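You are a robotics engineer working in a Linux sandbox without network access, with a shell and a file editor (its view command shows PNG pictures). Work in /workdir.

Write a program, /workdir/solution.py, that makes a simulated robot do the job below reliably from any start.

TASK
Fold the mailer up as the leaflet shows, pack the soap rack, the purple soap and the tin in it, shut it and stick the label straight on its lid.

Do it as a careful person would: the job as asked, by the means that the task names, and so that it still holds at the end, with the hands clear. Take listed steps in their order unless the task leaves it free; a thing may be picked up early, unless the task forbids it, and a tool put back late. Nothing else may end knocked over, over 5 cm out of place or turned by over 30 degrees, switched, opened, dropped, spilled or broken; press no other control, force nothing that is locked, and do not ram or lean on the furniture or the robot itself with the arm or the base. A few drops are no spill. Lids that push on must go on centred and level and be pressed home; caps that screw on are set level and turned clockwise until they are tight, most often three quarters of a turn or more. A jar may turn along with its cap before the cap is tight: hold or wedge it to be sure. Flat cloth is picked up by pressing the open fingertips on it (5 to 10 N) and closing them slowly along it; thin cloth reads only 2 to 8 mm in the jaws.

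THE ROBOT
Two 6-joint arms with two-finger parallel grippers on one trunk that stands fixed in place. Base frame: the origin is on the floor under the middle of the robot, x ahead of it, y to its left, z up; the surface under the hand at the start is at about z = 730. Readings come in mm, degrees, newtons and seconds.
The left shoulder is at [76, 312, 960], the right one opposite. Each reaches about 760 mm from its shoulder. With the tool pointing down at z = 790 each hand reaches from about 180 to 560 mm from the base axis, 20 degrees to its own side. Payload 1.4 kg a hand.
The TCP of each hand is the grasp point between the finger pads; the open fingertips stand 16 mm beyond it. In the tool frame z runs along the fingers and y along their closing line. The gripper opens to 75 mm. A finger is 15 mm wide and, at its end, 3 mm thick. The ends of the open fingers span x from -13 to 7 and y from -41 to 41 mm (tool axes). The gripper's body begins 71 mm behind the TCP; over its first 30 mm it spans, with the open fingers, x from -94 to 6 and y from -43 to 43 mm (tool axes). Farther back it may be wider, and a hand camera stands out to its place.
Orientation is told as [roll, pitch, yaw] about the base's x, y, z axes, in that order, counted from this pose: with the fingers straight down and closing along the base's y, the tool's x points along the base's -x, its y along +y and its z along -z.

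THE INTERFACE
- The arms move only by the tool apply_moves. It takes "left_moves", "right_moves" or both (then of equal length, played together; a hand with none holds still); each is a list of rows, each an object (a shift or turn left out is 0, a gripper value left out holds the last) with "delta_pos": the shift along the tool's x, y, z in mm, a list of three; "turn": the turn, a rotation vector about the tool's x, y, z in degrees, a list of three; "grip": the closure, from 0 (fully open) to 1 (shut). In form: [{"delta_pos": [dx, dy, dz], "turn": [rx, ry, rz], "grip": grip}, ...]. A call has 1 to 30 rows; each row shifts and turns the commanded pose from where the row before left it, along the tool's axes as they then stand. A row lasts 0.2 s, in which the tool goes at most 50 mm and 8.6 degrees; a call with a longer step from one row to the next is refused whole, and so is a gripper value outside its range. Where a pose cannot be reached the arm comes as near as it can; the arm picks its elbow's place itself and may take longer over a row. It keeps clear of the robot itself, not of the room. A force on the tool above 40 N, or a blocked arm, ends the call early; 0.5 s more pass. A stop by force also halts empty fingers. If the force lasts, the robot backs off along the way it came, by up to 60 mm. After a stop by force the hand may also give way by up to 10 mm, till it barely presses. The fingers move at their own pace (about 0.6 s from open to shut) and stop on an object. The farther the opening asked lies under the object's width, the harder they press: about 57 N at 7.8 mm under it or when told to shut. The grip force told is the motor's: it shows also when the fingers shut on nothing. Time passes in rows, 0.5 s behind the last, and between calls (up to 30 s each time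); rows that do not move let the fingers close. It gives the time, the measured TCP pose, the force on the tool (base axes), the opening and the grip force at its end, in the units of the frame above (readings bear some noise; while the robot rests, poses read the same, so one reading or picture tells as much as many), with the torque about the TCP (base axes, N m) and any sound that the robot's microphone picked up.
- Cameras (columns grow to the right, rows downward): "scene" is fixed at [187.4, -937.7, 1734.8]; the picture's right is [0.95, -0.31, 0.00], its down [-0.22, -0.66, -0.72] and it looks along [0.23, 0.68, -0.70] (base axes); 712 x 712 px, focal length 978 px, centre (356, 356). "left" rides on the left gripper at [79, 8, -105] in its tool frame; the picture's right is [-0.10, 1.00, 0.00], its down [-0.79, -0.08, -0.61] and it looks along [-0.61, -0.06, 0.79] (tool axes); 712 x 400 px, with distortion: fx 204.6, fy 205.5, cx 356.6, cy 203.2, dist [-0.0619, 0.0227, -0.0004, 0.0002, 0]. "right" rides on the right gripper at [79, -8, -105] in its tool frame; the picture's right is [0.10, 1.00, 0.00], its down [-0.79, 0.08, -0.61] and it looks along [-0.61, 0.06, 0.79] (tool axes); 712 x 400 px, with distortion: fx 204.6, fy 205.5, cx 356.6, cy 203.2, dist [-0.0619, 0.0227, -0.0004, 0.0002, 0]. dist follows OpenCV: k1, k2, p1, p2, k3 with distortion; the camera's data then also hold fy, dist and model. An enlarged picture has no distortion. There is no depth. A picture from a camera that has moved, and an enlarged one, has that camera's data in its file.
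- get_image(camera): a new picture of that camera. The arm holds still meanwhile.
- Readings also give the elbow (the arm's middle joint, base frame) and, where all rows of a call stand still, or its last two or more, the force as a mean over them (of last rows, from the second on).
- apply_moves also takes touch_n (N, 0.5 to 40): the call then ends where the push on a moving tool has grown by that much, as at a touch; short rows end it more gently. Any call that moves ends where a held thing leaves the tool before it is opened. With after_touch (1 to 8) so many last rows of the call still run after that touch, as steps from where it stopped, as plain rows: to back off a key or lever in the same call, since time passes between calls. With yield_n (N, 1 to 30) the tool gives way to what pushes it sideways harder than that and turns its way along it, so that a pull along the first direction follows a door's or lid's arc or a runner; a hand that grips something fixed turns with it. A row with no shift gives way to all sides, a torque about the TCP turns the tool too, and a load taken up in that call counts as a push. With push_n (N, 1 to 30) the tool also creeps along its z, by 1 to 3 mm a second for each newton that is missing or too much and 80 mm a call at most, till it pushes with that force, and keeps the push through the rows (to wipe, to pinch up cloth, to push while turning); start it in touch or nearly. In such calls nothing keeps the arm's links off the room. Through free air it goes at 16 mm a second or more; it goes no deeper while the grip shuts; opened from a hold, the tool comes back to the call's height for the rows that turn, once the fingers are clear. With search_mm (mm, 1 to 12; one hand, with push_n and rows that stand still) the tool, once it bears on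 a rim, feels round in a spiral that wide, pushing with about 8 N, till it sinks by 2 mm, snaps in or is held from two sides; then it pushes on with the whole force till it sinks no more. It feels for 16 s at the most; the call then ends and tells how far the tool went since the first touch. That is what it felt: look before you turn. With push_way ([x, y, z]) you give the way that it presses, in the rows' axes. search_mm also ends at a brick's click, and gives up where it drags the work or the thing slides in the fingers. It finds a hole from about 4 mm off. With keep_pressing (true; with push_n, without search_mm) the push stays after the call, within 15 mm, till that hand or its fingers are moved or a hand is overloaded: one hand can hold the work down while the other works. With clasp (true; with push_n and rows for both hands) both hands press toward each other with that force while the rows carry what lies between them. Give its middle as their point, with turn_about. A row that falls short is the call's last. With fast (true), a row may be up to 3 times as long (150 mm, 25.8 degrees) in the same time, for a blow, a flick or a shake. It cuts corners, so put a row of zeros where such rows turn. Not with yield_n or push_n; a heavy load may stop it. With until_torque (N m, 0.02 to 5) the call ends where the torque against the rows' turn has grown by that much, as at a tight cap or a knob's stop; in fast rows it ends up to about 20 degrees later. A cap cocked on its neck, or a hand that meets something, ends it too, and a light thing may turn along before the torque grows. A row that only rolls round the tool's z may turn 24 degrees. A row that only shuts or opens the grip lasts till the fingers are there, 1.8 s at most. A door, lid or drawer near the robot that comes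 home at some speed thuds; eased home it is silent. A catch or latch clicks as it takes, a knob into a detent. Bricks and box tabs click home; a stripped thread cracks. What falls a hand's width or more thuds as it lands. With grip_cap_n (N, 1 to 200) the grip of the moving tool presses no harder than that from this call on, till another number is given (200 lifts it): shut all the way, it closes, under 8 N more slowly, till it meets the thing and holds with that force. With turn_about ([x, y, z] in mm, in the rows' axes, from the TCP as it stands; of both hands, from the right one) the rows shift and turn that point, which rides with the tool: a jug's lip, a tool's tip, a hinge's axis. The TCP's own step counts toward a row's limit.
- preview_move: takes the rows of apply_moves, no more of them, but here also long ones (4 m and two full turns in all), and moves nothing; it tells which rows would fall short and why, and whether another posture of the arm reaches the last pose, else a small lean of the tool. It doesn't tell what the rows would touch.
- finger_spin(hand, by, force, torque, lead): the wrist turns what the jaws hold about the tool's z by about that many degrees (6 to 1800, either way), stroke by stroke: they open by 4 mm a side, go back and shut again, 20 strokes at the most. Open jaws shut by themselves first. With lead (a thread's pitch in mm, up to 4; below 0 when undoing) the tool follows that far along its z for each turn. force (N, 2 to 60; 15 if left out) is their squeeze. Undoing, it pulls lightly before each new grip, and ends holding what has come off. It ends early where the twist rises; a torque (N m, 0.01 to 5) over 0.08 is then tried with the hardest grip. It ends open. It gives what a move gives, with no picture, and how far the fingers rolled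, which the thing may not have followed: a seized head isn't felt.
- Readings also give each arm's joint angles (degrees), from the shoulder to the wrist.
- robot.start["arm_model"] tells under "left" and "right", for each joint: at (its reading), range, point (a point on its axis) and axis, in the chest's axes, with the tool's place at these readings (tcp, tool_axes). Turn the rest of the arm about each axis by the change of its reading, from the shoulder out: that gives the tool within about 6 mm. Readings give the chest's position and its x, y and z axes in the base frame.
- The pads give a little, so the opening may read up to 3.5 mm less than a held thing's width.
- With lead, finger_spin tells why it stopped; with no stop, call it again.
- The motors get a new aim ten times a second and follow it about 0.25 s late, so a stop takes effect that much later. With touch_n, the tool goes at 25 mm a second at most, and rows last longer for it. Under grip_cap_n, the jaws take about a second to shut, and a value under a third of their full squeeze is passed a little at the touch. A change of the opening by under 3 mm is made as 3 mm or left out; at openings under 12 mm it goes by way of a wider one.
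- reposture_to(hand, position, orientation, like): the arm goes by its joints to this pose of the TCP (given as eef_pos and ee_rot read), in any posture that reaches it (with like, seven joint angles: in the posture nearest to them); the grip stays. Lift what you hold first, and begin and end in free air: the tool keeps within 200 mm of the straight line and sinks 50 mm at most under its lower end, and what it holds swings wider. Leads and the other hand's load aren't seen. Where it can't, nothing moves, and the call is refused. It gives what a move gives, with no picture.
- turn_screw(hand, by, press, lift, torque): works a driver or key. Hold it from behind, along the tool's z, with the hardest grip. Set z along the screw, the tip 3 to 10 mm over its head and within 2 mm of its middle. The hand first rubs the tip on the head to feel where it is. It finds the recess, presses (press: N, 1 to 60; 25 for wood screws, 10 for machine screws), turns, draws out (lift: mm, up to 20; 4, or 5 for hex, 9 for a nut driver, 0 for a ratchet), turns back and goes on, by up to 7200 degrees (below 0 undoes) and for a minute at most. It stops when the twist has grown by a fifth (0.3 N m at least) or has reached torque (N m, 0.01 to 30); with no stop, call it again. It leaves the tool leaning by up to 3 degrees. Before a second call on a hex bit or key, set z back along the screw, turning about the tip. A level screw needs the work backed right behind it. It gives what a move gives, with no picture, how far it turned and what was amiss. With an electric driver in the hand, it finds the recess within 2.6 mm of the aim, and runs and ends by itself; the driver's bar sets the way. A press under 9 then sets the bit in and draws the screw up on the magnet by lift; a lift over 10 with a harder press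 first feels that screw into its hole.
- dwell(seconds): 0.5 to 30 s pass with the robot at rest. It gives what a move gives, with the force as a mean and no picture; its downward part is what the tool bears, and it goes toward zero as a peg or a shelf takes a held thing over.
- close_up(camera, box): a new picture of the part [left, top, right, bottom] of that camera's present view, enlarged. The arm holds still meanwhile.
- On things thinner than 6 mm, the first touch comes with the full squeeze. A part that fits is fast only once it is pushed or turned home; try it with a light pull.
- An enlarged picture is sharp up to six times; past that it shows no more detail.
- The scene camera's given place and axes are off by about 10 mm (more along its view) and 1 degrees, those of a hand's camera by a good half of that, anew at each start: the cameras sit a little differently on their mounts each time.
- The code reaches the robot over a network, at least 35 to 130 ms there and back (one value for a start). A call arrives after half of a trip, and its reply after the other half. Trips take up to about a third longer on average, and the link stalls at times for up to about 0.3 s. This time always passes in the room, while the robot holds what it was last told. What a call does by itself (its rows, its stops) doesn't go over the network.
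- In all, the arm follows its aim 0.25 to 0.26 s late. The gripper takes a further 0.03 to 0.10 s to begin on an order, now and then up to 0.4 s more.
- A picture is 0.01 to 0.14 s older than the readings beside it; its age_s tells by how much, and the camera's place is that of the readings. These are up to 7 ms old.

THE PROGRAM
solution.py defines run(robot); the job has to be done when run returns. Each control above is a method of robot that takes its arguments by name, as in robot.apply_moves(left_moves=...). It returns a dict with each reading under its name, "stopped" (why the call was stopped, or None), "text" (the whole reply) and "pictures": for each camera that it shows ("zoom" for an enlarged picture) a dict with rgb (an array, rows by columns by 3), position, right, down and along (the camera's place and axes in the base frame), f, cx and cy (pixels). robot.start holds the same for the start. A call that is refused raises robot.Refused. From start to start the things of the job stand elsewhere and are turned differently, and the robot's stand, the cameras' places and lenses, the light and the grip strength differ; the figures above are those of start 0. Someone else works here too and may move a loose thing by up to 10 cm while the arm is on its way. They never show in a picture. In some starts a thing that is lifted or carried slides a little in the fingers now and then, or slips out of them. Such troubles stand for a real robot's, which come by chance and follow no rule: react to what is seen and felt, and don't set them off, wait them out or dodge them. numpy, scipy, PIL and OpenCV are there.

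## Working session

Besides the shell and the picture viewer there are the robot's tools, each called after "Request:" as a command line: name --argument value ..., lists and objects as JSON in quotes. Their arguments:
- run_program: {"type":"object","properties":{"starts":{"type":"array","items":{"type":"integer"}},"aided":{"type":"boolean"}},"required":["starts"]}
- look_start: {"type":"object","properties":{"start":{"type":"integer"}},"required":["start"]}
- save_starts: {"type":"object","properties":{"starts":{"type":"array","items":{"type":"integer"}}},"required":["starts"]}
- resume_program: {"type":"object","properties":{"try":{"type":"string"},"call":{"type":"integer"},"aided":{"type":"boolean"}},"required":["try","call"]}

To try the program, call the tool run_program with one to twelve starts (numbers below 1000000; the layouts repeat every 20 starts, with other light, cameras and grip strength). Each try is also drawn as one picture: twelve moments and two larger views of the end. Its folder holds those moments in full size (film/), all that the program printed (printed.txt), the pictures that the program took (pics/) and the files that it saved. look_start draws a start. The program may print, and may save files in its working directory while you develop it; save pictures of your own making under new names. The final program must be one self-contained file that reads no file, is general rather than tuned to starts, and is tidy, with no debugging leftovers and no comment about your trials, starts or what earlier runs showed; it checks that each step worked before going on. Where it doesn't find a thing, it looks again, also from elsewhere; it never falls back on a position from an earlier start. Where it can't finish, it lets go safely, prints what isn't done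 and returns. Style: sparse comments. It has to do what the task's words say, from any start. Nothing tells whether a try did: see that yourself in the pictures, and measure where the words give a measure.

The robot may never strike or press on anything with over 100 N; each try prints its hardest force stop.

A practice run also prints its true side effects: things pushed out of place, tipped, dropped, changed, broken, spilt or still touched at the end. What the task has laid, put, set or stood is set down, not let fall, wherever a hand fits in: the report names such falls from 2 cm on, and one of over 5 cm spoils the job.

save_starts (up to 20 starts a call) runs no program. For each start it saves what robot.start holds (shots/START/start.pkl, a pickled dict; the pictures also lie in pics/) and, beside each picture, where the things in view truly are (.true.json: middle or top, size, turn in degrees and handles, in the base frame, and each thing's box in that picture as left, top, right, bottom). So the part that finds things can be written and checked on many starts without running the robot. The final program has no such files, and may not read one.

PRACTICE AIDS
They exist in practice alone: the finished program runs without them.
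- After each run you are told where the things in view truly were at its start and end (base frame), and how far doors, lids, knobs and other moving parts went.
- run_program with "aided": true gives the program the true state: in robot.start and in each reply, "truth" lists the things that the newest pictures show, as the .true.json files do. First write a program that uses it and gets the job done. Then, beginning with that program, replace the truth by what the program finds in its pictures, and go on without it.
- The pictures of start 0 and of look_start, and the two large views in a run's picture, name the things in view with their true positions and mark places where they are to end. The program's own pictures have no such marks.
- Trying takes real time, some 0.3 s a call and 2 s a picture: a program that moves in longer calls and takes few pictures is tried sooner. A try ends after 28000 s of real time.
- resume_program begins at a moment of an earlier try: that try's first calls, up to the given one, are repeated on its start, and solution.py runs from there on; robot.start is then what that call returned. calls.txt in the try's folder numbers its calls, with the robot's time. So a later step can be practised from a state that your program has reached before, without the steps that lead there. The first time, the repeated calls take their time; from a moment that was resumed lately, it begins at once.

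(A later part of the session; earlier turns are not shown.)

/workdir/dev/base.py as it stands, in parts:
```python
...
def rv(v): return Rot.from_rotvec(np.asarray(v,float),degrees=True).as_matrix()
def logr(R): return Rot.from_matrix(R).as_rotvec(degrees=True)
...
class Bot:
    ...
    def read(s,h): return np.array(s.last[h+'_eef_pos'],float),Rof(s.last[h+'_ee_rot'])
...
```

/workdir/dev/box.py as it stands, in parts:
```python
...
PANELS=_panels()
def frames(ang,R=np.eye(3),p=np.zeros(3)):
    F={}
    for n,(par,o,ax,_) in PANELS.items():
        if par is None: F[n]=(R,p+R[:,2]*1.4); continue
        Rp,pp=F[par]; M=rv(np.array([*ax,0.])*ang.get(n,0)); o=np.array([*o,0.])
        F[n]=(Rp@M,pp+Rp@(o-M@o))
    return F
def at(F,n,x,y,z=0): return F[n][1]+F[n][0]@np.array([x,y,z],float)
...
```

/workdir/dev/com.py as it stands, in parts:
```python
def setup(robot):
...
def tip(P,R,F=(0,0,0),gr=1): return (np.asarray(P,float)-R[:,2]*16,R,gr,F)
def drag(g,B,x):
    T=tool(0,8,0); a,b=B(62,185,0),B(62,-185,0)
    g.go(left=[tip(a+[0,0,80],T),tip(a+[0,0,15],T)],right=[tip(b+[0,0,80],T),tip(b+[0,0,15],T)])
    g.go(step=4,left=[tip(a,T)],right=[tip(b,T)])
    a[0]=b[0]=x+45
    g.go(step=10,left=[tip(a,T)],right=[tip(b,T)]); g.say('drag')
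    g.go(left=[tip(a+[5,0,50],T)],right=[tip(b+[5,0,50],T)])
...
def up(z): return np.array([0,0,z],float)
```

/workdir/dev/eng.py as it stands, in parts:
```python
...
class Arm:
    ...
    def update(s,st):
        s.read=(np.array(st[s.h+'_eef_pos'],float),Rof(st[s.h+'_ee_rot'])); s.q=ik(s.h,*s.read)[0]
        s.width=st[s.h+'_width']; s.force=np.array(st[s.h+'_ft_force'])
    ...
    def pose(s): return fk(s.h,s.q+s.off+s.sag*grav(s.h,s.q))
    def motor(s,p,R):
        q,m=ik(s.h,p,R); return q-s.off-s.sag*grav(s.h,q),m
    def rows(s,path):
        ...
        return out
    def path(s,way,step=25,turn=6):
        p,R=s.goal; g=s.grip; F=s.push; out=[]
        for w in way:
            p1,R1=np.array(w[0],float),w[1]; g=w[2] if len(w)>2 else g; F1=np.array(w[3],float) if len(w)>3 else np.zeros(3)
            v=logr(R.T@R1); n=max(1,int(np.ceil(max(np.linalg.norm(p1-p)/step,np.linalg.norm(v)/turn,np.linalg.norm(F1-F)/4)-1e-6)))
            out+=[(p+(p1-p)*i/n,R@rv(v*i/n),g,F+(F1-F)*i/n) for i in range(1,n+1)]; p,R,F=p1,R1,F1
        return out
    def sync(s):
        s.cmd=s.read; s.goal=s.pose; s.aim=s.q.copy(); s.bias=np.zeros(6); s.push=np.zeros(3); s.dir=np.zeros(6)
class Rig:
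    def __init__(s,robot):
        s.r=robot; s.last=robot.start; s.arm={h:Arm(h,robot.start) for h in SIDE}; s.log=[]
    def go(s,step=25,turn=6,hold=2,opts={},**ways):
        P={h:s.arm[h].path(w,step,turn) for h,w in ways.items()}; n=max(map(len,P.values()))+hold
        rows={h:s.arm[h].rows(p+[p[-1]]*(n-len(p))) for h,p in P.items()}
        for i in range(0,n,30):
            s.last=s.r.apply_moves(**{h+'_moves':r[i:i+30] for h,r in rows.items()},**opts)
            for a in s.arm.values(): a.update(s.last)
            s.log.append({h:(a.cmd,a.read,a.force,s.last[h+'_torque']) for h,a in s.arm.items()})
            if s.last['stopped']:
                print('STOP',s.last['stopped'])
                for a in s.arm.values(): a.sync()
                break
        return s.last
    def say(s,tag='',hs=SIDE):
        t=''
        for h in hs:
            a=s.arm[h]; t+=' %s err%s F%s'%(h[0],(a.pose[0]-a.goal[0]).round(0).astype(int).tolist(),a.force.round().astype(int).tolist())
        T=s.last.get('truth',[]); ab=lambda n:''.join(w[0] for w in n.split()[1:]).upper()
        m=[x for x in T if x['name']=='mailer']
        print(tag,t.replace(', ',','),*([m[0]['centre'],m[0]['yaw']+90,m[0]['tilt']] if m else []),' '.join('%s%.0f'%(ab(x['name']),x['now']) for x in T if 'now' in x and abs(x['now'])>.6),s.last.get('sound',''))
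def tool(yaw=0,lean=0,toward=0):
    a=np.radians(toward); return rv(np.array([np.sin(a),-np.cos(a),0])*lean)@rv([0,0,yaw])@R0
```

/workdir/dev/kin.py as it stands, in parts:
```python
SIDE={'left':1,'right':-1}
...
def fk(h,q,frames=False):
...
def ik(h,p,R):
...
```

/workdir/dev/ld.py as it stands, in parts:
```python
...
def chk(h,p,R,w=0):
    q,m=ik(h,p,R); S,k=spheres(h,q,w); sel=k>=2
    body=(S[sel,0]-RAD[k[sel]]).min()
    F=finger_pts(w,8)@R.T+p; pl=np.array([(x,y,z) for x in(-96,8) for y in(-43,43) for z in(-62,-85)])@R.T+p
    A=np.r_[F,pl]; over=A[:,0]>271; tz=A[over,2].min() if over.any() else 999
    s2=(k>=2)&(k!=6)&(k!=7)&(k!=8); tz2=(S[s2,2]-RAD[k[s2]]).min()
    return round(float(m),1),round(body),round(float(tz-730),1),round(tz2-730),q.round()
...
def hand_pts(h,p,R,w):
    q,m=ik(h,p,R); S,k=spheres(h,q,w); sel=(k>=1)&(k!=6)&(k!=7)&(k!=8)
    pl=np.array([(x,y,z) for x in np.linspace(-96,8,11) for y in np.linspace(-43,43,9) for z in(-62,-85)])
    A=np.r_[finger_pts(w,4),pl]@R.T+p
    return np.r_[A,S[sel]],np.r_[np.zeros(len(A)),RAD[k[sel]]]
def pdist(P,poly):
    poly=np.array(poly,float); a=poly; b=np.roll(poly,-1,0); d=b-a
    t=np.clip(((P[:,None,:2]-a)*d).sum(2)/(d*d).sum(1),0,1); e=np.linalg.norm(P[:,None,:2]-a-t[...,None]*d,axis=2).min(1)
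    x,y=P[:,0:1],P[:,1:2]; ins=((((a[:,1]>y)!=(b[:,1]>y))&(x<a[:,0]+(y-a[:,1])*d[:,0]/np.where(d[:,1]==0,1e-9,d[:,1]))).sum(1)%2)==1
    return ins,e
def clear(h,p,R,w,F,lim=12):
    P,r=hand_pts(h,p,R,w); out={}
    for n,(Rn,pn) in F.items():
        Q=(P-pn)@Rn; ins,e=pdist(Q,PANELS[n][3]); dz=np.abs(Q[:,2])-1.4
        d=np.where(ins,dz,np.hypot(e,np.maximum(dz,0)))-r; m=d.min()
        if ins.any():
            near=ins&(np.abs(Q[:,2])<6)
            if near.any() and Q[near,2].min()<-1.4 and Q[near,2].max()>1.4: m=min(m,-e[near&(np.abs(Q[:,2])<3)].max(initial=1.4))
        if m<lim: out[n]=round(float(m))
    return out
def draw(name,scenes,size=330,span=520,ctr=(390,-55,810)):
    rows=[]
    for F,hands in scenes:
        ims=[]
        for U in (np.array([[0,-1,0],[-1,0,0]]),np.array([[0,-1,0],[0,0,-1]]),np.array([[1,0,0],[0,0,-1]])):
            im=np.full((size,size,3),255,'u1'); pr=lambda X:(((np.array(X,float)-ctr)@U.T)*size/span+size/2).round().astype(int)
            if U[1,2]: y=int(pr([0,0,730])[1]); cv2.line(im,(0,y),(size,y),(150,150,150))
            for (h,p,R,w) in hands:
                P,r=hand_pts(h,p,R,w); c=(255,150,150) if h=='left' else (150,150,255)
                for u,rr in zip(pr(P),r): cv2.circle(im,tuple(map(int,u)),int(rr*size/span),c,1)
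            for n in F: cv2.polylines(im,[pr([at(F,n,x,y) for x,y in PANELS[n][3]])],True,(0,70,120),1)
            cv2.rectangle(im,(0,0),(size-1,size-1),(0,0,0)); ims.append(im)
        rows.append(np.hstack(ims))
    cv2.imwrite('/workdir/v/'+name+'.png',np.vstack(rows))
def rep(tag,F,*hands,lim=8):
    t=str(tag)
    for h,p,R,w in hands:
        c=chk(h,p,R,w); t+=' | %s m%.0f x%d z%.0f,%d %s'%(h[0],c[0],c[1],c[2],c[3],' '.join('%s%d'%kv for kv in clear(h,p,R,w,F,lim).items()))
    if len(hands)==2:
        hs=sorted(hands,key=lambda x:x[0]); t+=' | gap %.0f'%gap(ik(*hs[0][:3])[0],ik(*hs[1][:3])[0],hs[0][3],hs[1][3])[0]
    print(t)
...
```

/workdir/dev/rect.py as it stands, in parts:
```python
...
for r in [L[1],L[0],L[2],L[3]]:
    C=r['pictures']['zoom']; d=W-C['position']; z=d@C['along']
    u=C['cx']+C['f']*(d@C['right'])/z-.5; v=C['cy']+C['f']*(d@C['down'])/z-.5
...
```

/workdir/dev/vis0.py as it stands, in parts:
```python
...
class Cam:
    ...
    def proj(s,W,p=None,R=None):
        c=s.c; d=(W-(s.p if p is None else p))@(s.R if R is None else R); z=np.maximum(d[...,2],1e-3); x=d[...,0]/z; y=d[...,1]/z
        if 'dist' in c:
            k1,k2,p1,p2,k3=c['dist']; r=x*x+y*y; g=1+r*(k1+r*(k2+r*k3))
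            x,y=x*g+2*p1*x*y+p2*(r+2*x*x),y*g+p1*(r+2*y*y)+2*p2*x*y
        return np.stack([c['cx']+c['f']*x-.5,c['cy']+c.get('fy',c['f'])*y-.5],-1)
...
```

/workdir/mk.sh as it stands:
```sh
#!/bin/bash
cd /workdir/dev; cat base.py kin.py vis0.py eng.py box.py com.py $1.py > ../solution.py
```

```bash
cd /workdir; cat >> dev/box.py <<'E'
def pinch(F,n,x,y,head,flip=1):
    """TCP pose that holds panel n by its faces at (x, y), the fingers pointing along `head` in the flat blank."""
    z=np.array([np.cos(np.radians(head)),np.sin(np.radians(head)),0]); v=np.array([0,0,flip*1.])
    return at(F,n,x,y),F[n][0]@np.c_[np.cross(v,z),v,z]
E
cat > dev/t.py <<'E'
exec(open('/workdir/dev/ld.py').read())
O=np.array([400,-70,730.])
F=frames({'BW':15,'LLW':30},np.eye(3),O)
print(pinch(F,'LLW',162,110,-90,1)[1].round(2), (F['LLW'][0]@tool(0,90,-90)).round(2))
for cx in (400,430):
  O[0]=cx
  for ga,y in ((25,-40),(40,-55)):
    print('cx',cx,'gamma',ga)
    for fw,bw in ((55,15),(90,15),(125,15),(90,60),(90,90),(90,123)):
        F=frames({'FW':fw,'BW':bw,'LLW':np.interp(bw,(15,45,90),(30,25,0))},np.eye(3),O)
        r=pinch(F,'FW',-102,y,ga,1); l=pinch(F,'LLW',162,110,-90-np.interp(bw,(15,90),(0,25)),1)
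        rep((fw,bw),F,('right',*r,3),('left',*l,3))
E
python3 dev/t.py
```

```text
[[ 1.  -0.2  0.1]
 [ 0.  -0.5 -0.9]
 [ 0.3  0.8 -0.5]] [[-1.   0.2  0.1]
 [-0.   0.5 -0.9]
 [-0.3 -0.8 -0.5]]
cx 400 gamma 25
(55, 15) | r m9 x163 z33,77 FW-28 RFE-6 | l m-36 x409 z19,57 LLW-26 | gap 208
(90, 15) | r m11 x309 z42,100 FW-28 RFE-6 | l m-36 x409 z19,57 LLW-26 | gap 192
(125, 15) | r m17 x367 z33,77 FW-28 RFE-6 | l m-36 x409 z19,57 LLW-26 | gap 156
(90, 60) | r m11 x309 z42,100 FW-28 RFE-6 | l m-49 x367 z33,79 LLW-24 | gap 184
(90, 90) | r m11 x309 z42,100 FW-28 RFE-6 | l m-1 x377 z56,90 LLW-26 | gap 154
(90, 123) | r m11 x309 z42,100 FW-28 L-20 TF1 RFE-6 RLW-25 | l m4 x271 z25,71 LLW-26 | gap 134
cx 400 gamma 40
(55, 15) | r m14 x182 z11,57 FW-27 RFE-15 | l m-36 x409 z19,57 LLW-26 | gap 219
(90, 15) | r m19 x311 z40,76 FW-27 RFE-15 | l m-36 x409 z19,57 LLW-26 | gap 203
(125, 15) | r m22 x351 z11,57 FW-27 RFE-15 | l m-36 x409 z19,57 LLW-26 | gap 192
(90, 60) | r m19 x311 z40,76 FW-27 RFE-15 | l m-49 x367 z33,79 LLW-24 | gap 197
(90, 90) | r m19 x311 z40,76 FW-27 RFE-15 | l m-1 x377 z56,90 LLW-26 | gap 172
(90, 123) | r m19 x311 z40,76 FW-27 L7 RFE-15 RLW-26 | l m4 x271 z25,71 LLW-26 | gap 145
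cx 430 gamma 25
(55, 15) | r m11 x193 z33,77 FW-28 RFE-6 | l m-38 x441 z19,57 LLW-26 | gap 208
(90, 15) | r m13 x340 z42,100 FW-28 RFE-6 | l m-38 x441 z19,57 LLW-26 | gap 192
(125, 15) | r m11 x397 z33,77 FW-28 RFE-6 | l m-38 x441 z19,57 LLW-26 | gap 156
(90, 60) | r m13 x340 z42,100 FW-28 RFE-6 | l m-48 x398 z33,79 LLW-24 | gap 184
(90, 90) | r m13 x340 z42,100 FW-28 RFE-6 | l m1 x409 z56,90 LLW-26 | gap 154
(90, 123) | r m13 x340 z42,100 FW-28 L-20 TF1 RFE-6 RLW-25 | l m6 x302 z25,71 LLW-26 | gap 134
cx 430 gamma 40
(55, 15) | r m20 x213 z11,57 FW-27 RFE-15 | l m-38 x441 z19,57 LLW-26 | gap 219
(90, 15) | r m20 x341 z40,76 FW-27 RFE-15 | l m-38 x441 z19,57 LLW-26 | gap 203
(125, 15) | r m19 x381 z11,57 FW-27 RFE-15 | l m-38 x441 z19,57 LLW-26 | gap 192
(90, 60) | r m20 x341 z40,76 FW-27 RFE-15 | l m-48 x398 z33,79 LLW-24 | gap 197
(90, 90) | r m20 x341 z40,76 FW-27 RFE-15 | l m1 x409 z56,90 LLW-26 | gap 172
(90, 123) | r m20 x341 z40,76 FW-27 L7 RFE-15 RLW-26 | l m6 x302 z25,71 LLW-26 | gap 145
```

```bash
cd /workdir; python3 - <<'E'
s=open('dev/ld.py').read()
a=s.index('def clear('); b=s.index('def draw(')
s=s[:a]+'''def clear(h,p,R,w,F,lim=12):
    P,r=hand_pts(h,p,R,w); out={}
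    for n,(Rn,pn) in F.items():
        if w>0 and abs((p-pn)@Rn[:,2])<1.5 and abs(R[:,1]@Rn[:,2])>.99: continue
        Q=(P-pn)@Rn; ins,e=pdist(Q,PANELS[n][3]); dz=np.abs(Q[:,2])-1.4
        d=np.where(ins,dz,np.hypot(e,np.maximum(dz,0)))-r; m=d.min()
        near=ins&(np.abs(Q[:,2])<2.5+r)
        if m<0 and near.any():
            m=-min((Q[ins,2]+r[ins]).max()+1.4,(-Q[ins,2]+r[ins]).max()+1.4,(e+r)[near].max())
        if m<lim: out[n]=round(float(m))
    return out
'''+s[b:]
open('dev/ld.py','w').write(s)
E
cat > dev/t.py <<'E'
exec(open('/workdir/dev/ld.py').read())
O=np.array([400,-70,730.])
for cx in (400,):
  O[0]=cx
  for ga,y in ((40,-55),(45,-62)):
    print('cx',cx,'gamma',ga)
    for fw,bw,ld in ((55,15,0),(125,15,0),(90,60,0),(90,90,0),(90,123,0),(82,123,0),(90,123,-15)):
        F=frames({'FW':fw,'BW':bw,'L':ld,'LLW':np.interp(bw,(15,45,90),(30,25,0))},np.eye(3),O)
        r=pinch(F,'FW',-102,y,ga,1); l=pinch(F,'LLW',162,110,-90-np.interp(bw,(15,90),(0,25)),-1)
        rep((fw,bw,ld),F,('right',*r,3),('left',*l,3))
print('air')
for pit,h,dx in ((30,70,0),(40,90,0),(40,90,30)):
    M=rv([0,pit,0]); F0=frames({'FW':0,'BW':0,'LLW':30},M,np.zeros(3)); w=at(F0,'LLW',162,110)
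    for fw in (0,15):
        F=frames({'FW':fw,'BW':0,'LLW':30},M,np.array([562+dx,40,730+h])-w)
        r=pinch(F,'FW',-102,-55,40,1); l=pinch(F,'LLW',162,110,-90,-1)
        rep((pit,fw,r[0].round(),at(F,'TF',265,0).round()),F,('right',*r,75),('left',*l,3))
E
python3 dev/t.py
```

```text
cx 400 gamma 40
(55, 15, 0) | r m14 x182 z11,57  | l m34 x440 z37,65  | gap 255
(125, 15, 0) | r m22 x351 z11,57  | l m34 x440 z37,65  | gap 204
(90, 60, 0) | r m19 x311 z40,76  | l m28 x414 z94,64  | gap 196
(90, 90, 0) | r m19 x311 z40,76  | l m29 x368 z105,76  | gap 172
(90, 123, 0) | r m19 x311 z40,76 L7 RLW-26 | l m29 x225 z86,66  | gap 146
(82, 123, 0) | r m19 x280 z36,75 RLW-10 | l m29 x225 z86,66  | gap 147
(90, 123, -15) | r m19 x311 z40,76 TF4 RLW-13 | l m37 x268 z91,66  | gap 149
cx 400 gamma 45
(55, 15, 0) | r m16 x192 z3,50  | l m34 x440 z37,65  | gap 259
(125, 15, 0) | r m24 x345 z3,45 RIW1 | l m34 x440 z37,65  | gap 213
(90, 60, 0) | r m23 x310 z31,67  | l m28 x414 z94,64  | gap 201
(90, 90, 0) | r m23 x310 z31,67  | l m29 x368 z105,76  | gap 177
(90, 123, 0) | r m23 x310 z31,67 RLW-24 | l m29 x225 z86,66  | gap 152
(82, 123, 0) | r m22 x285 z27,67 RLW-10 | l m29 x225 z86,66  | gap 153
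(90, 123, -15) | r m23 x310 z31,67 RLW-9 | l m37 x268 z91,66  | gap 155
air
(30, 0, array([ 324., -120.,  916.]), array([642., -65., 732.])) | r m4 x137 z122,180  | l m-71 x429 z17,66  | gap 238
(30, 15, array([ 333., -120.,  927.]), array([642., -65., 732.])) | r m16 x171 z140,201  | l m-71 x429 z17,66  | gap 237
(40, 0, array([ 348., -120.,  975.]), array([629., -65., 739.])) | r m20 x177 z185,246  | l m-92 x425 z24,71 LIW3 | gap 232
(40, 15, array([ 358., -120.,  985.]), array([629., -65., 739.])) | r m19 x219 z204,265  | l m-92 x425 z24,71 LIW3 | gap 239
(40, 0, array([ 378., -120.,  975.]), array([659., -65., 739.])) | r m21 x207 z185,246  | l m-123 x425 z24,71 LIW-3 | gap 219
(40, 15, array([ 388., -120.,  985.]), array([659., -65., 739.])) | r m20 x249 z204,265  | l m-123 x425 z24,71 LIW-3 | gap 226
```

```bash
cd /workdir; cat > dev/t.py <<'E'
exec(open('/workdir/dev/ld.py').read())
O=np.array([390,-70,730.])
for be in (-15,0,15):
    t=''
    for bw,w in ((15,30),(45,25),(70,15),(90,10),(110,10),(126,10),(126,30),(126,-10)):
        F=frames({'BW':bw,'LLW':w},np.eye(3),O); l=pinch(F,'LLW',162,105,-90-be,-1); c=chk('left',*l,3); t+=' %d:m%.0f,x%d'%(bw,c[0],c[1])
    print(be,t)
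res=[]
for be in (0,10):
 for yaw in (0,15,30,45):
  for pit in (20,30,40):
   for roll in (0,-15,15):
    for x in (480,520,560):
     for y in (40,90):
        M=rv([0,0,yaw])@rv([0,pit,0])@rv([roll,0,0]); F0=frames({'LLW':25},M,np.zeros(3)); w=at(F0,'LLW',162,105)
        low=min(at(F0,n,*v)[2] for n in PANELS for v in PANELS[n][3])
        F=frames({'LLW':25},M,np.array([x,y,735+w[2]-low])-w)
        r=pinch(F,'FW',-102,-55,40,1); l=pinch(F,'LLW',162,105,-90-be,-1); a,b=chk('right',*r,75),chk('left',*l,3)
        res.append((min(a[0],b[0],(a[1]-160)/2,b[2]),be,yaw,pit,roll,x,y,a[:2],b[:3],r[0].round()))
for r in sorted(res,key=lambda r:-r[0])[:12]: print(r)
E
python3 dev/t.py
```

```text
-15  15:m42,x407 45:m18,x349 70:m-19,x320 90:m-42,x302 110:m-59,x271 126:m-70,x252 126:m-75,x194 126:m-89,x292
0  15:m34,x431 45:m35,x390 70:m20,x335 90:m-1,x293 110:m-23,x241 126:m-41,x207 126:m-63,x161 126:m10,x271
15  15:m-17,x445 45:m34,x419 70:m30,x368 90:m30,x305 110:m15,x233 126:m-13,x186 126:m-45,x142 126:m28,x250
(23.5, 0, 30, 40, 15, 560, 90, (23.5, 313), (24.4, 478, 55.4), array([ 429., -157.,  970.]))
(23.3, 0, 30, 40, 15, 520, 90, (23.3, 273), (28.3, 438, 55.4), array([ 389., -157.,  970.]))
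(23.0, 0, 30, 40, 15, 480, 90, (23.0, 233), (28.4, 398, 55.4), array([ 349., -157.,  970.]))
(20.3, 0, 30, 40, 15, 560, 40, (20.3, 313), (28.1, 478, 55.4), array([ 429., -207.,  970.]))
(19.9, 0, 30, 40, 15, 520, 40, (19.9, 273), (30.1, 438, 55.4), array([ 389., -207.,  970.]))
(19.9, 10, 30, 40, 15, 480, 90, (23.0, 233), (19.9, 413, 40.7), array([ 349., -157.,  970.]))
(19.9, 10, 30, 40, 15, 520, 40, (19.9, 273), (20.5, 453, 40.7), array([ 389., -207.,  970.]))
(19.9, 10, 30, 40, 15, 520, 90, (23.3, 273), (19.9, 453, 40.7), array([ 389., -157.,  970.]))
(19.8, 0, 45, 40, 15, 480, 90, (19.8, 323), (29.1, 381, 55.4), array([ 417., -182.,  970.]))
(19.8, 10, 45, 40, 15, 480, 90, (19.8, 323), (24.3, 390, 40.7), array([ 417., -182.,  970.]))
(19.7, 0, 45, 40, 15, 520, 90, (19.7, 363), (29.9, 421, 55.4), array([ 457., -182.,  970.]))
(19.7, 10, 45, 40, 15, 520, 90, (19.7, 363), (24.1, 430, 40.7), array([ 457., -182.,  970.]))
```

```bash
cd /workdir; python3 - <<'E'
s=open('dev/eng.py').read()
a=s.index('    def sync(s):'); b=s.index('    def say(')
s=s[:a]+'''    def sync(s):
        s.cmd=s.read; s.goal=s.pose; s.aim=s.q.copy(); s.bias=np.zeros(6); s.push=np.zeros(3); s.dir=np.zeros(6)
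    def error(s):
        (p,R),(pg,Rg)=s.pose,s.goal
        return max(np.linalg.norm(p-pg),np.linalg.norm(logr(R@Rg.T)))
    def correct(s,gain=.8):
        cap=np.array([4,4,3,12,12,8.]); s.bias=np.clip(s.bias+gain*(s.motor(*s.goal)[0]-s.q),-cap,cap)
class Rig:
    def __init__(s,robot):
        s.r=robot; s.last=robot.start; s.arm={h:Arm(h,robot.start) for h in SIDE}; s.log=[]
    def play(s,P,opts):
        s.last=s.r.apply_moves(**{h+'_moves':s.arm[h].rows(p) for h,p in P.items()},**opts)
        for a in s.arm.values(): a.update(s.last)
        why=s.last['stopped']
        if why:
            print('STOP',why[:60])
            for a in s.arm.values(): a.cmd=a.read
        return why
    def go(s,step=25,turn=6,hold=1,opts={},servo=(),chunk=30,settle=0,tol=1.5,**ways):
        for h in ways:
            if h not in servo: s.arm[h].bias=np.zeros(6)
        P={h:s.arm[h].path(w,step,turn) for h,w in ways.items()}; n=max(map(len,P.values()))+hold
        P={h:p+[p[-1]]*(n-len(p)) for h,p in P.items()}; i=0; stops=0
        while i<n+settle:
            part={h:p[i:i+chunk] or p[-1:] for h,p in P.items()}; why=s.play(part,opts)
            if why:
                stops+=1
                if 'held' not in why or stops>3:
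                    for a in s.arm.values(): a.sync()
                    return False
                for h,a in s.arm.items(): P.setdefault(h,[(*a.goal,a.grip,a.push)]*n)
                if i<n: i+=int(np.argmin(sum(np.array([np.linalg.norm(w[0]-s.arm[h].pose[0]) for w in p]) for h,p in part.items())))
                continue
            i=min(i+chunk,n) if i<n else i+1
            if i>=n and all(s.arm[h].error()<tol for h in servo): break
            for h in servo: s.arm[h].correct()
        return True
'''+s[b:]
open('dev/eng.py','w').write(s)
E
cat >> dev/com.py <<'E'
NAMES={'front wall':'FW','back wall':'BW','lid':'L','tuck flap':'TF'}
NAMES.update({a+' '+b:A+B_ for a,A in (('left','L'),('right','R')) for b,B_ in (('front ear','FE'),('back ear','BE'),('outer wall','OW'),('wall top','WT'),('inner wall','IW'),('lid wing','LW'))})
ANG={}
def true(g):
    T={x['name']:x for x in g.last['truth']}; X=np.zeros(3); Y=np.zeros(3)
    for n,x in T.items():
        if 'now' in x: ANG[NAMES.get(n[7:],n)]=x['now']
    for n,v,k in (('front wall',Y,1),('back wall',Y,-1),('left outer wall',X,1),('right outer wall',X,-1)):
        if 'mailer '+n in T: v+=k*np.array(T['mailer '+n]['axis'])
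    m=T['mailer']; R=rv([0,0,m['yaw']+90])
    if m['tilt']>1 and X.any() and Y.any():
        X/=np.linalg.norm(X); Y/=np.linalg.norm(Y); u,_,v=np.linalg.svd(np.c_[X,Y,np.cross(X,Y)]); R=u@v
    return dict(ANG),R,np.array(m['centre'])-R[:,2]*1.2
def local(F,n,a):
    p,R=a.pose; return ((p-F[n][1])@F[n][0]).round(1),(F[n][0].T@R[:,2]).round(2)
E
cat > dev/e17.py <<'E'
def run(robot):
    g,L,Rr,B=setup(robot)
    Ry,O=pose(g); TR=Ry@tool(90); BE=8
    W=B(157,-104,0)
    F=frames({'BW':3,'LLW':25},Ry,O); TL=Ry@rv([0,-12,0])@rv([28,0,0])@pinch(frames({}),'base',0,0,-90-BE,-1)[1]; G=B(154,104,54); out=-TL[:,2]*[1,1,0]/.88
    g.go(step=8,right=[(W+up(30),TR,0)],left=[(G+out*75+up(30),TL,0)])
    g.go(step=4,right=[(W+up(15),TR,0,(0,0,-2))])
    g.go(hold=7,opts=dict(grip_cap_n=8),right=[(W+up(15),TR,1,(0,0,-2))]); print(Rr.width)
    piv=B(-40,225,0)
    def lifted(a,gr=1): M=rv(Ry@[-.48*a,-.877*a,0]); return (piv+M@(W+up(15)-piv),M@TR,gr)
    g.go(step=8,right=[lifted(a) for a in (4,8,12,15)],left=[(G+out*70,TL,0)]); g.say('lift')
    g.go(step=10,left=[(G,TL,0)])
    g.go(hold=4,left=[(G,TL,1)]); g.say('pinch'); print(L.width)
    g.go(hold=3,opts=dict(grip_cap_n=200),right=[lifted(15,0)]); g.say('open')
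    loc=local(frames(*true(g)),'LLW',L); print(loc); wx,wy=loc[0][:2]; he=np.degrees(np.arctan2(loc[1][1],loc[1][0]))
    def holdL(F,gr=1): return (*pinch(F,'LLW',wx,wy,he,-1),gr)
    def holdR(F,gr=1,back=0): p,R=pinch(F,'FW',-102,-55,40,1); return (p-R[:,2]*back,R,gr)
    M=rv([0,0,30])@rv([0,38,0])@rv([15,0,0]); A={'LLW':25}
    P=np.array([490,80,870])-at(frames(A,M,np.zeros(3)),'LLW',wx,wy); F=frames(A,M,P)
    g.go(right=[(lifted(15)[0]+up(60),TR,0),(np.array([330,-330,1020]),holdR(F)[1],0)])
    g.go(step=12,turn=4,left=[(L.goal[0]+up(50),L.goal[1],1),holdL(F)]); g.say('air')
    Ft=frames(*true(g)); print('sag',((at(Ft,'FW',-102,-55)-at(F,'FW',-102,-55))@M).round())
    robot.get_image(camera='scene')
    p,R,_=holdR(F,0); d=M[:,2]*((at(Ft,'FW',-102,-55)-p)@M[:,2])
    g.go(right=[(p+d-R[:,2]*70,R,0)]); robot.get_image(camera='right')
    g.go(step=10,right=[(p+d,R,0)]); g.go(hold=4,right=[(p+d,R,1)]); g.go(step=8,right=[(p,R,1)]); g.say('FW pinch'); print(Rr.width,local(frames(*true(g)),'FW',Rr),local(frames(*true(g)),'LLW',L))
    robot.get_image(camera='scene')
E
./mk.sh e17
```

```text
(no output)
```

Request:
resume_program --try "018_start1" --call 5 --aided true

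```text
start 1: the program ran to its end; ended at 61 s after 20 calls; force stops 0; side effects: none; picture: runs/021_start1/film.png
truly, at the start (base frame, mm): mailer middle [452.0, -55.0, 731.0], turned -89.0 degrees; soap rack middle [564.0, 272.0, 750.0], turned -83.0 degrees; mailer inside top [456.0, -55.0, 733.0], turned -89.0 degrees; purple soap middle [397.0, 243.0, 750.0], turned -76.0 degrees; tin middle [480.0, 258.0, 750.0], turned -90.0 degrees; label middle [453.0, -390.0, 806.0], turned -90.0 degrees; mailer right front ear middle [375.0, -157.0, 731.0], turned to -0.0 degrees (shut 90.0, open 0.0); mailer front wall middle [372.0, -57.0, 731.0], turned to -0.0 degrees (shut 90.0, open 0.0); mailer right outer wall middle [454.0, -173.0, 731.0], turned to -0.0 degrees (shut 90.0, open 0.0); mailer right wall top middle [455.0, -211.0, 731.0], turned to -0.0 degrees (shut 90.0, open 0.0); mailer left front ear middle [371.0, 43.0, 731.0], turned to -0.0 degrees (shut 90.0, open 0.0); mailer right inner wall middle [456.0, -248.0, 731.0], turned to -0.0 degrees (shut 90.0, open 0.0); mailer right back ear middle [532.0, -154.0, 731.0], turned to 0.0 degrees (shut 90.0, open 0.0); mailer back wall middle [532.0, -54.0, 731.0], turned to -0.0 degrees (shut 90.0, open 0.0); mailer left outer wall middle [449.0, 63.0, 731.0], turned to -0.0 degrees (shut 90.0, open 0.0); mailer left wall top middle [449.0, 100.0, 731.0], turned to 0.0 degrees (shut 90.0, open 0.0)
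truly, at the end (base frame, mm): mailer middle [369.0, -52.0, 732.0], turned -91.0 degrees; soap rack middle [564.0, 272.0, 750.0], turned -83.0 degrees; mailer inside top [373.0, -52.0, 733.0], turned -91.0 degrees; purple soap middle [396.0, 244.0, 750.0], turned -76.0 degrees; tin middle [480.0, 258.0, 750.0], turned -90.0 degrees; label middle [453.0, -390.0, 806.0], turned -90.0 degrees; mailer left lid wing middle [528.0, 43.0, 732.0], turned to -0.0 degrees (shut 90.0, open 0.0); mailer left back ear middle [449.0, 47.0, 732.0], turned to 0.0 degrees (shut 90.0, open 0.0); mailer left outer wall middle [371.0, 66.0, 732.0], turned to 0.2 degrees (shut 90.0, open 0.0); mailer left wall top middle [371.0, 104.0, 732.0], turned to -0.0 degrees (shut 90.0, open 0.0); mailer left inner wall middle [372.0, 141.0, 732.0], turned to 0.0 degrees (shut 90.0, open 0.0); mailer lid middle [527.0, -54.0, 732.0], turned to 0.3 degrees (shut 90.0, open 0.0); mailer back wall middle [449.0, -53.0, 732.0], turned to -0.3 degrees (shut 90.0, open 0.0); mailer tuck flap middle [602.0, -55.0, 732.0], turned to -0.0 degrees (shut 90.0, open 0.0); order board middle [480.0, 258.0, 736.0], turned -80.0 degrees; mailer left front ear middle [292.0, 49.0, 732.0], turned to 0.1 degrees (shut 90.0, open 0.0)
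truly, parts that move: mailer right front ear turns from 90 (shut) to 0 (open) degrees: -0 at the start, -0 to -0 on the way, 0 at the end; mailer front wall turns from 90 (shut) to 0 (open) degrees: -0 at the start, -0 to -0 on the way, -0 at the end; mailer right outer wall turns from 90 (shut) to 0 (open) degrees: -0 at the start, -0 to 0.1 on the way, 0.1 at the end; mailer right wall top turns from 90 (shut) to 0 (open) degrees: -0 at the start, -0 to -0 on the way, -0 at the end; mailer left front ear turns from 90 (shut) to 0 (open) degrees: -0 at the start, -0 to 0.1 on the way, 0.1 at the end; mailer right inner wall turns from 90 (shut) to 0 (open) degrees: -0 at the start, -0 to -0 on the way, 0 at the end; mailer right back ear turns from 90 (shut) to 0 (open) degrees: 0 at the start, 0 to 0 on the way, -0 at the end; mailer back wall turns from 90 (shut) to 0 (open) degrees: -0 at the start, -0.3 to -0 on the way, -0.3 at the end
59.2
STOP stopped in row 7 (right hand): the held thing left the tool;
lift  l err[0,0,-3] F[-2,1,2] r err[2,2,2] F[8,3,-2] [369.0, -52.0, 732.0] -1.0 0  
pinch  l err[1,-2,2] F[12,-1,-4] r err[1,2,2] F[8,4,-1] [369.0, -52.0, 732.0] -1.0 0  
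0.0
open  l err[1,-2,2] F[13,0,-4] r err[1,1,1] F[-1,0,0] [369.0, -52.0, 732.0] -1.0 0  
(array([154.8,  99.9,  54. ]), array([-0.04, -0.88, -0.48]))
UNREACH right [ 497. -167.  900.] [ 19.  58.  35.  90.  82. -61.] -1.0
air  l err[1,-1,-1] F[8,0,-2] r err[16,-13,-28] F[3,-3,0] [369.0, -52.0, 732.0] -1.0 0  
sag [ 116.   32. -251.]
UNREACH right [ 316. -322. 1002.] [-39.  25. 105.  95.  26. -12.] -5.1
FW pinch  l err[1,0,0] F[7,1,-2] r err[74,-44,93] F[-5,3,-2] [369.0, -52.0, 732.0] -1.0 0  
0.0 (array([  67.2, -152.2,  348.5]), array([ 0.28,  0.9 , -0.34])) (array([119.2, 133.8, 138.2]), array([ 0.03, -0.88, -0.48]))
```

```bash
cd /workdir
cat > dev/t.py <<'E'
exec(open('/workdir/dev/ld.py').read())
ims=[]
for s in range(20):
    st=pickle.load(open('/workdir/shots/%d/start.pkl'%s,'rb')); c=Cam(st['pictures']['scene'])
    xs,ys=np.meshgrid(np.arange(120,420,3.),np.arange(-500,400,3.),indexing='ij')
    uv=c.proj(np.stack([xs,ys,xs*0+730],-1)).astype('f4'); im=cv2.remap(c.rgb,uv[...,0],uv[...,1],1)[::-1,::-1].copy()
    r=int((417-273)/3); im[r,::4]=(255,0,0); cv2.putText(im,str(s),(2,12),0,.45,(255,255,0)); ims.append(im)
cv2.imwrite('/workdir/v/edge.png',np.vstack([np.hstack(ims[i:i+4]) for i in range(0,20,4)])[...,::-1])
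E
python3 dev/t.py
```

```text
(no output)
```

View /workdir/v/edge.png

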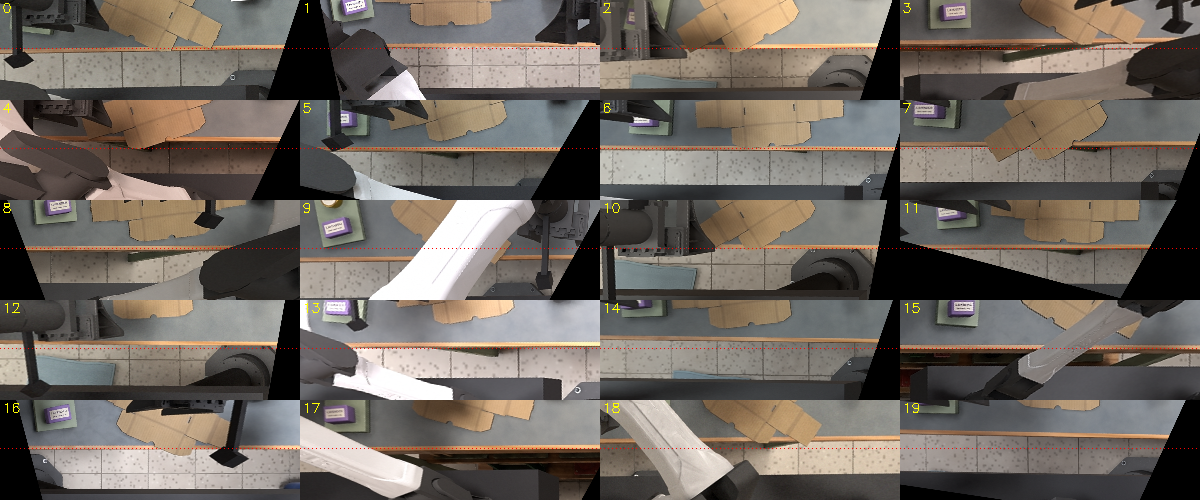

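```bash
cd /workdir; cat > dev/e18.py <<'E'
def run(robot):
    g,L,Rr,B=setup(robot); EDGE=273
    drag(g,B,EDGE+40)
    Ry,O=pose(g); TR=tool(90,10,180); BE=8
    W=B(-98,-25,2.8); piv=np.array([EDGE,0,730.])
    def tipped(a): return tip(piv+rv([0,-a,0])@(W-piv),TR)
    M=rv([0,-14,0]); F=frames({'LLW':0},M@Ry,piv+M@(O-piv)); G=at(F,'LLW',160,104); TL=pinch(frames({'LLW':26},M@Ry),'LLW',0,0,-90-BE,-1)[1]; out=-TL[:,2]*[1,1,0]/.88
    g.go(right=[tip(W+up(50),TR),tip(W+up(10),TR)],left=[(G+out*75+up(50),TL,0),(G+out*75+up(10),TL,0)])
    for a in (0,10,20,25):
        g.go(step=4,right=[tipped(a)]); g.say(a); print(at(frames(*true(g)),'LLW',160,104).round()-G.round())
        if at(frames(*true(g)),'LLW',160,104)[2]>G[2]-8: break
    robot.get_image(camera='scene')
    g.go(step=10,left=[(G+up(10),TL,0)])
    g.go(hold=4,left=[(G+up(10),TL,1)]); g.say('pinch'); print(L.width)
    g.go(right=[tip(W+up(60),TR)]); g.say('free')
    loc=local(frames(*true(g)),'LLW',L); print(loc); wx,wy=loc[0][:2]; he=np.degrees(np.arctan2(loc[1][1],loc[1][0]))
    if L.width<1: return
    def holdL(F,gr=1): return (*pinch(F,'LLW',wx,wy,he,-1),gr)
    def holdR(F,gr=1,back=0): p,R=pinch(F,'FW',-102,-55,40,1); return (p-R[:,2]*back,R,gr)
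    M=rv([0,0,30])@rv([0,38,0])@rv([15,0,0]); A={'LLW':25}
    P=np.array([490,80,870])-at(frames(A,M,np.zeros(3)),'LLW',wx,wy); F=frames(A,M,P)
    g.go(right=[tip(W+[30,-120,130],TR),(np.array([330,-330,1020]),holdR(F)[1],0)])
    g.go(step=12,turn=4,left=[(L.goal[0]+[30,0,40],rv([0,15,0])@L.goal[1],1),holdL(F)]); g.say('air')
    Ft=frames(*true(g)); print('sag',((at(Ft,'FW',-102,-55)-at(F,'FW',-102,-55))@M).round())
    robot.get_image(camera='scene')
E
./mk.sh e18
```

```text
(no output)
```

Request:
resume_program --try "018_start1" --call 5 --aided true

```text
start 1: the program ran to its end; ended at 54 s after 18 calls; force stops 0; side effects: sp box left dust is still touched; picture: runs/022_start1/film.png
truly, at the start (base frame, mm): mailer middle [452.0, -55.0, 731.0], turned -89.0 degrees; soap rack middle [564.0, 272.0, 750.0], turned -83.0 degrees; mailer inside top [456.0, -55.0, 733.0], turned -89.0 degrees; purple soap middle [397.0, 243.0, 750.0], turned -76.0 degrees; tin middle [480.0, 258.0, 750.0], turned -90.0 degrees; label middle [453.0, -390.0, 806.0], turned -90.0 degrees; mailer right front ear middle [375.0, -157.0, 731.0], turned to -0.0 degrees (shut 90.0, open 0.0); mailer front wall middle [372.0, -57.0, 731.0], turned to -0.0 degrees (shut 90.0, open 0.0); mailer right outer wall middle [454.0, -173.0, 731.0], turned to -0.0 degrees (shut 90.0, open 0.0); mailer right wall top middle [455.0, -211.0, 731.0], turned to -0.0 degrees (shut 90.0, open 0.0); mailer left front ear middle [371.0, 43.0, 731.0], turned to -0.0 degrees (shut 90.0, open 0.0); mailer right inner wall middle [456.0, -248.0, 731.0], turned to -0.0 degrees (shut 90.0, open 0.0); mailer right back ear middle [532.0, -154.0, 731.0], turned to 0.0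 degrees (shut 90.0, open 0.0); mailer back wall middle [532.0, -54.0, 731.0], turned to -0.0 degrees (shut 90.0, open 0.0); mailer left outer wall middle [449.0, 63.0, 731.0], turned to -0.0 degrees (shut 90.0, open 0.0); mailer left wall top middle [449.0, 100.0, 731.0], turned to 0.0 degrees (shut 90.0, open 0.0)
truly, at the end (base frame, mm): mailer middle [388.0, -79.0, 918.0], turned -84.0 degrees; soap rack middle [564.0, 272.0, 750.0], turned -83.0 degrees; mailer inside top [391.0, -78.0, 917.0], turned -84.0 degrees; purple soap middle [397.0, 243.0, 750.0], turned -76.0 degrees; tin middle [480.0, 258.0, 750.0], turned -90.0 degrees; label middle [453.0, -390.0, 806.0], turned -90.0 degrees; mailer left lid wing middle [489.0, 66.0, 867.0], turned to 4.2 degrees (shut 90.0, open 0.0); mailer left back ear middle [433.0, 39.0, 916.0], turned to 0.0 degrees (shut 90.0, open 0.0); mailer lid middle [497.0, -19.0, 821.0], turned to -1.3 degrees (shut 90.0, open 0.0); mailer tuck flap middle [548.0, 10.0, 775.0], turned to 0.0 degrees (shut 90.0, open 0.0); mailer back wall middle [443.0, -49.0, 869.0], turned to 0.2 degrees (shut 90.0, open 0.0); mailer left outer wall middle [377.0, 25.0, 972.0], turned to -0.0 degrees (shut 90.0, open 0.0); mailer right front ear middle [341.0, -197.0, 920.0], turned to 0.0 degrees (shut 90.0, open 0.0); mailer left wall top middle [374.0, 59.0, 989.0], turned to -0.0 degrees (shut 90.0, open 0.0); mailer left inner wall middle [371.0, 91.0, 1006.0], turned to 0.0 degrees (shut 90.0, open 0.0); mailer right inner wall middle [406.0, -251.0, 833.0], turned to 1.3 degrees (shut 90.0, open 0.0)
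truly, parts that move: mailer right front ear turns from 90 (shut) to 0 (open) degrees: -0 at the start, -0 to -0 on the way, 0 at the end; mailer front wall turns from 90 (shut) to 0 (open) degrees: -0 at the start, -7.6 to -0 on the way, -1.5 at the end; mailer right outer wall turns from 90 (shut) to 0 (open) degrees: -0 at the start, -0 to 1.7 on the way, 1.7 at the end; mailer right wall top turns from 90 (shut) to 0 (open) degrees: -0 at the start, -0 to -0 on the way, -0 at the end; mailer left front ear turns from 90 (shut) to 0 (open) degrees: -0 at the start, -0 to -0 on the way, 0 at the end; mailer right inner wall turns from 90 (shut) to 0 (open) degrees: -0 at the start, -0 to 1.3 on the way, 1.3 at the end; mailer right back ear turns from 90 (shut) to 0 (open) degrees: 0 at the start, 0 to 0 on the way, 0 at the end; mailer back wall turns from 90 (shut) to 0 (open) degrees: -0 at the start, -2.9 to 0.2 on the way, 0.2 at the end
drag  l err[8,1,1] F[6,-2,-1] r err[0,0,1] F[6,0,-2] [314.0, -54.0, 732.0] -2.0 0  
0  l err[-3,1,-5] F[-5,-1,2] r err[-1,0,1] F[0,0,3] [312.0, -54.0, 732.0] -1.0 0 FW-1 
[  7.   0. -48.]
10  l err[-3,1,-5] F[-5,-1,2] r err[0,0,1] F[-1,-1,3] [311.0, -54.0, 738.0] -1.0 9 FW-2 
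[  4.   0. -16.]
20  l err[-3,1,-5] F[-5,-1,2] r err[1,3,2] F[-4,-2,4] [310.0, -53.0, 745.0] -2.0 19 FW-2 
[-1. -3. 17.]
pinch  l err[1,-1,2] F[9,1,0] r err[1,4,2] F[-3,-2,3] [312.0, -52.0, 742.0] -2.0 14 LLW26 FW-8 L1 BW-3 
2.0
free  l err[1,-1,2] F[8,1,1] r err[2,4,2] F[0,-1,-2] [312.0, -52.0, 742.0] -2.0 11 LLW24 FW-2 L1 ROW2 
(array([159.7, 107.2,  -0.2]), array([-0.11, -0.99, -0.  ]))
UNREACH right [ 287. -261.  946.] [ -9.  24.  98.  91.  52. -48.] -1.8
UNREACH right [ 330. -330. 1020.] [-39.  26.  98. 100.  26. -11.] -9.8
air  l err[2,0,-2] F[9,1,-5] r err[17,-13,-28] F[3,-3,-1] [388.0, -79.0, 918.0] 5.0 50 LLW4 L-1 RIW1 
sag [ -3.   9. -49.]
```

```bash
cd /workdir
cat runs/022_start1/calls.txt | cut -c1-90 | tail -12
python3 - <<'E'
s=open('/workdir/dev/eng.py').read()
s=s.replace('''    def path(s,way,step=25,turn=6):''','''    def path(s,way,step=25,turn=6,joints=False):''')
s=s.replace('''            out+=[(p+(p1-p)*i/n,R@rv(v*i/n),g,F+(F1-F)*i/n) for i in range(1,n+1)]; p,R,F=p1,R1,F1
''','''            if joints:
                q0,q1=ik(s.h,p,R)[0],ik(s.h,p1,R1)[0]; T=[fk(s.h,q0+(q1-q0)*i/20) for i in range(21)]
                n=1+int(20*max(max(np.linalg.norm(b[0]-a[0])/step,np.linalg.norm(logr(a[1].T@b[1]))/turn) for a,b in zip(T,T[1:])))
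                out+=[(*fk(s.h,q0+(q1-q0)*i/n),g,F1) for i in range(1,n+1)]
            else: out+=[(p+(p1-p)*i/n,R@rv(v*i/n),g,F+(F1-F)*i/n) for i in range(1,n+1)]
            p,R,F=p1,R1,F1
''')
s=s.replace("settle=0,tol=1.5,**ways","settle=0,tol=1.5,joints=False,**ways").replace("path(w,step,turn) for","path(w,step,turn,joints) for")
open('/workdir/dev/eng.py','w').write(s)
E
cat > dev/t.py <<'E'
exec(open('/workdir/dev/ld.py').read())
res=[]
for yaw in (0,10,20,30):
  for pit in (20,28,36):
   for roll in (-10,0,10):
    for x in (480,520,560):
     for y in (20,60):
      for bend in (0,15):
        M=rv([0,0,yaw])@rv([0,pit,0])@rv([roll,0,0]); F0=frames({'LLW':4},M,np.zeros(3)); w=at(F0,'LLW',160,107)
        low=min(at(F0,n,*v)[2] for n in PANELS for v in PANELS[n][3])
        F=frames({'LLW':4,'FW':bend},M,np.array([x,y,750+w[2]-low])-w)
        r=pinch(F,'FW',-102,-55,40,1); l=pinch(F,'LLW',160,107,-96,-1); a,b=chk('right',*r,75),chk('left',*l,3); a2=chk('right',r[0]-r[1][:,2]*55,r[1],75); b2=chk('left',l[0]-l[1][:,2]*55,l[1],75)
        res.append((min(a[0],b[0],a2[0],b2[0],(a2[1]-160)/2,b2[2]-28),yaw,pit,roll,x,y,bend,a2[:2],b[:3],b2[:3],r[0].round(),l[0].round()))
for r in sorted(res,key=lambda r:-r[0])[:8]: print(r)
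print()
for r in sorted([r for r in res if r[1]<=10],key=lambda r:-r[0])[:4]: print(r)
E
python3 dev/t.py
```

```text
12 31.9 s apply_moves
13 33.3 s apply_moves
14 34.6 s apply_moves
15 36.0 s apply_moves
16 36.0 s get_image
17 38.5 s apply_moves
18 40.4 s apply_moves
19 42.0 s apply_moves
20 48.6 s apply_moves
21 49.5 s apply_moves
22 53.9 s apply_moves
23 54.0 s get_image
(-14.6, 10, 36, 10, 480, 20, 15, (28.5, 156), (11.1, 398, 22.1), (6.7, 401, 13.4), array([ 292., -177.,  976.]), array([480.,  20., 836.]))
(-14.6, 10, 36, 10, 480, 60, 15, (26.0, 148), (7.6, 398, 22.1), (5.7, 401, 13.4), array([ 292., -137.,  976.]), array([480.,  60., 836.]))
(-14.6, 10, 36, 10, 520, 20, 0, (20.1, 146), (10.2, 438, 22.1), (6.4, 441, 13.4), array([ 321., -177.,  965.]), array([520.,  20., 836.]))
(-14.6, 10, 36, 10, 520, 20, 15, (29.4, 196), (10.2, 438, 22.1), (6.4, 441, 13.4), array([ 332., -177.,  976.]), array([520.,  20., 836.]))
(-14.6, 10, 36, 10, 520, 60, 15, (30.9, 185), (7.2, 438, 22.1), (5.7, 441, 13.4), array([ 332., -137.,  976.]), array([520.,  60., 836.]))
(-14.6, 10, 36, 10, 560, 20, 0, (24.4, 179), (9.5, 478, 22.1), (6.2, 481, 13.4), array([ 361., -177.,  965.]), array([560.,  20., 836.]))
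(-14.6, 10, 36, 10, 560, 20, 15, (30.4, 235), (9.5, 478, 22.1), (6.2, 481, 13.4), array([ 372., -177.,  976.]), array([560.,  20., 836.]))
(-14.6, 20, 36, 10, 480, 20, 0, (19.4, 164), (9.6, 378, 22.1), (14.0, 372, 13.4), array([ 318., -208.,  965.]), array([480.,  20., 836.]))

(-14.6, 10, 36, 10, 480, 20, 15, (28.5, 156), (11.1, 398, 22.1), (6.7, 401, 13.4), array([ 292., -177.,  976.]), array([480.,  20., 836.]))
(-14.6, 10, 36, 10, 480, 60, 15, (26.0, 148), (7.6, 398, 22.1), (5.7, 401, 13.4), array([ 292., -137.,  976.]), array([480.,  60., 836.]))
(-14.6, 10, 36, 10, 520, 20, 0, (20.1, 146), (10.2, 438, 22.1), (6.4, 441, 13.4), array([ 321., -177.,  965.]), array([520.,  20., 836.]))
(-14.6, 10, 36, 10, 520, 20, 15, (29.4, 196), (10.2, 438, 22.1), (6.4, 441, 13.4), array([ 332., -177.,  976.]), array([520.,  20., 836.]))
```

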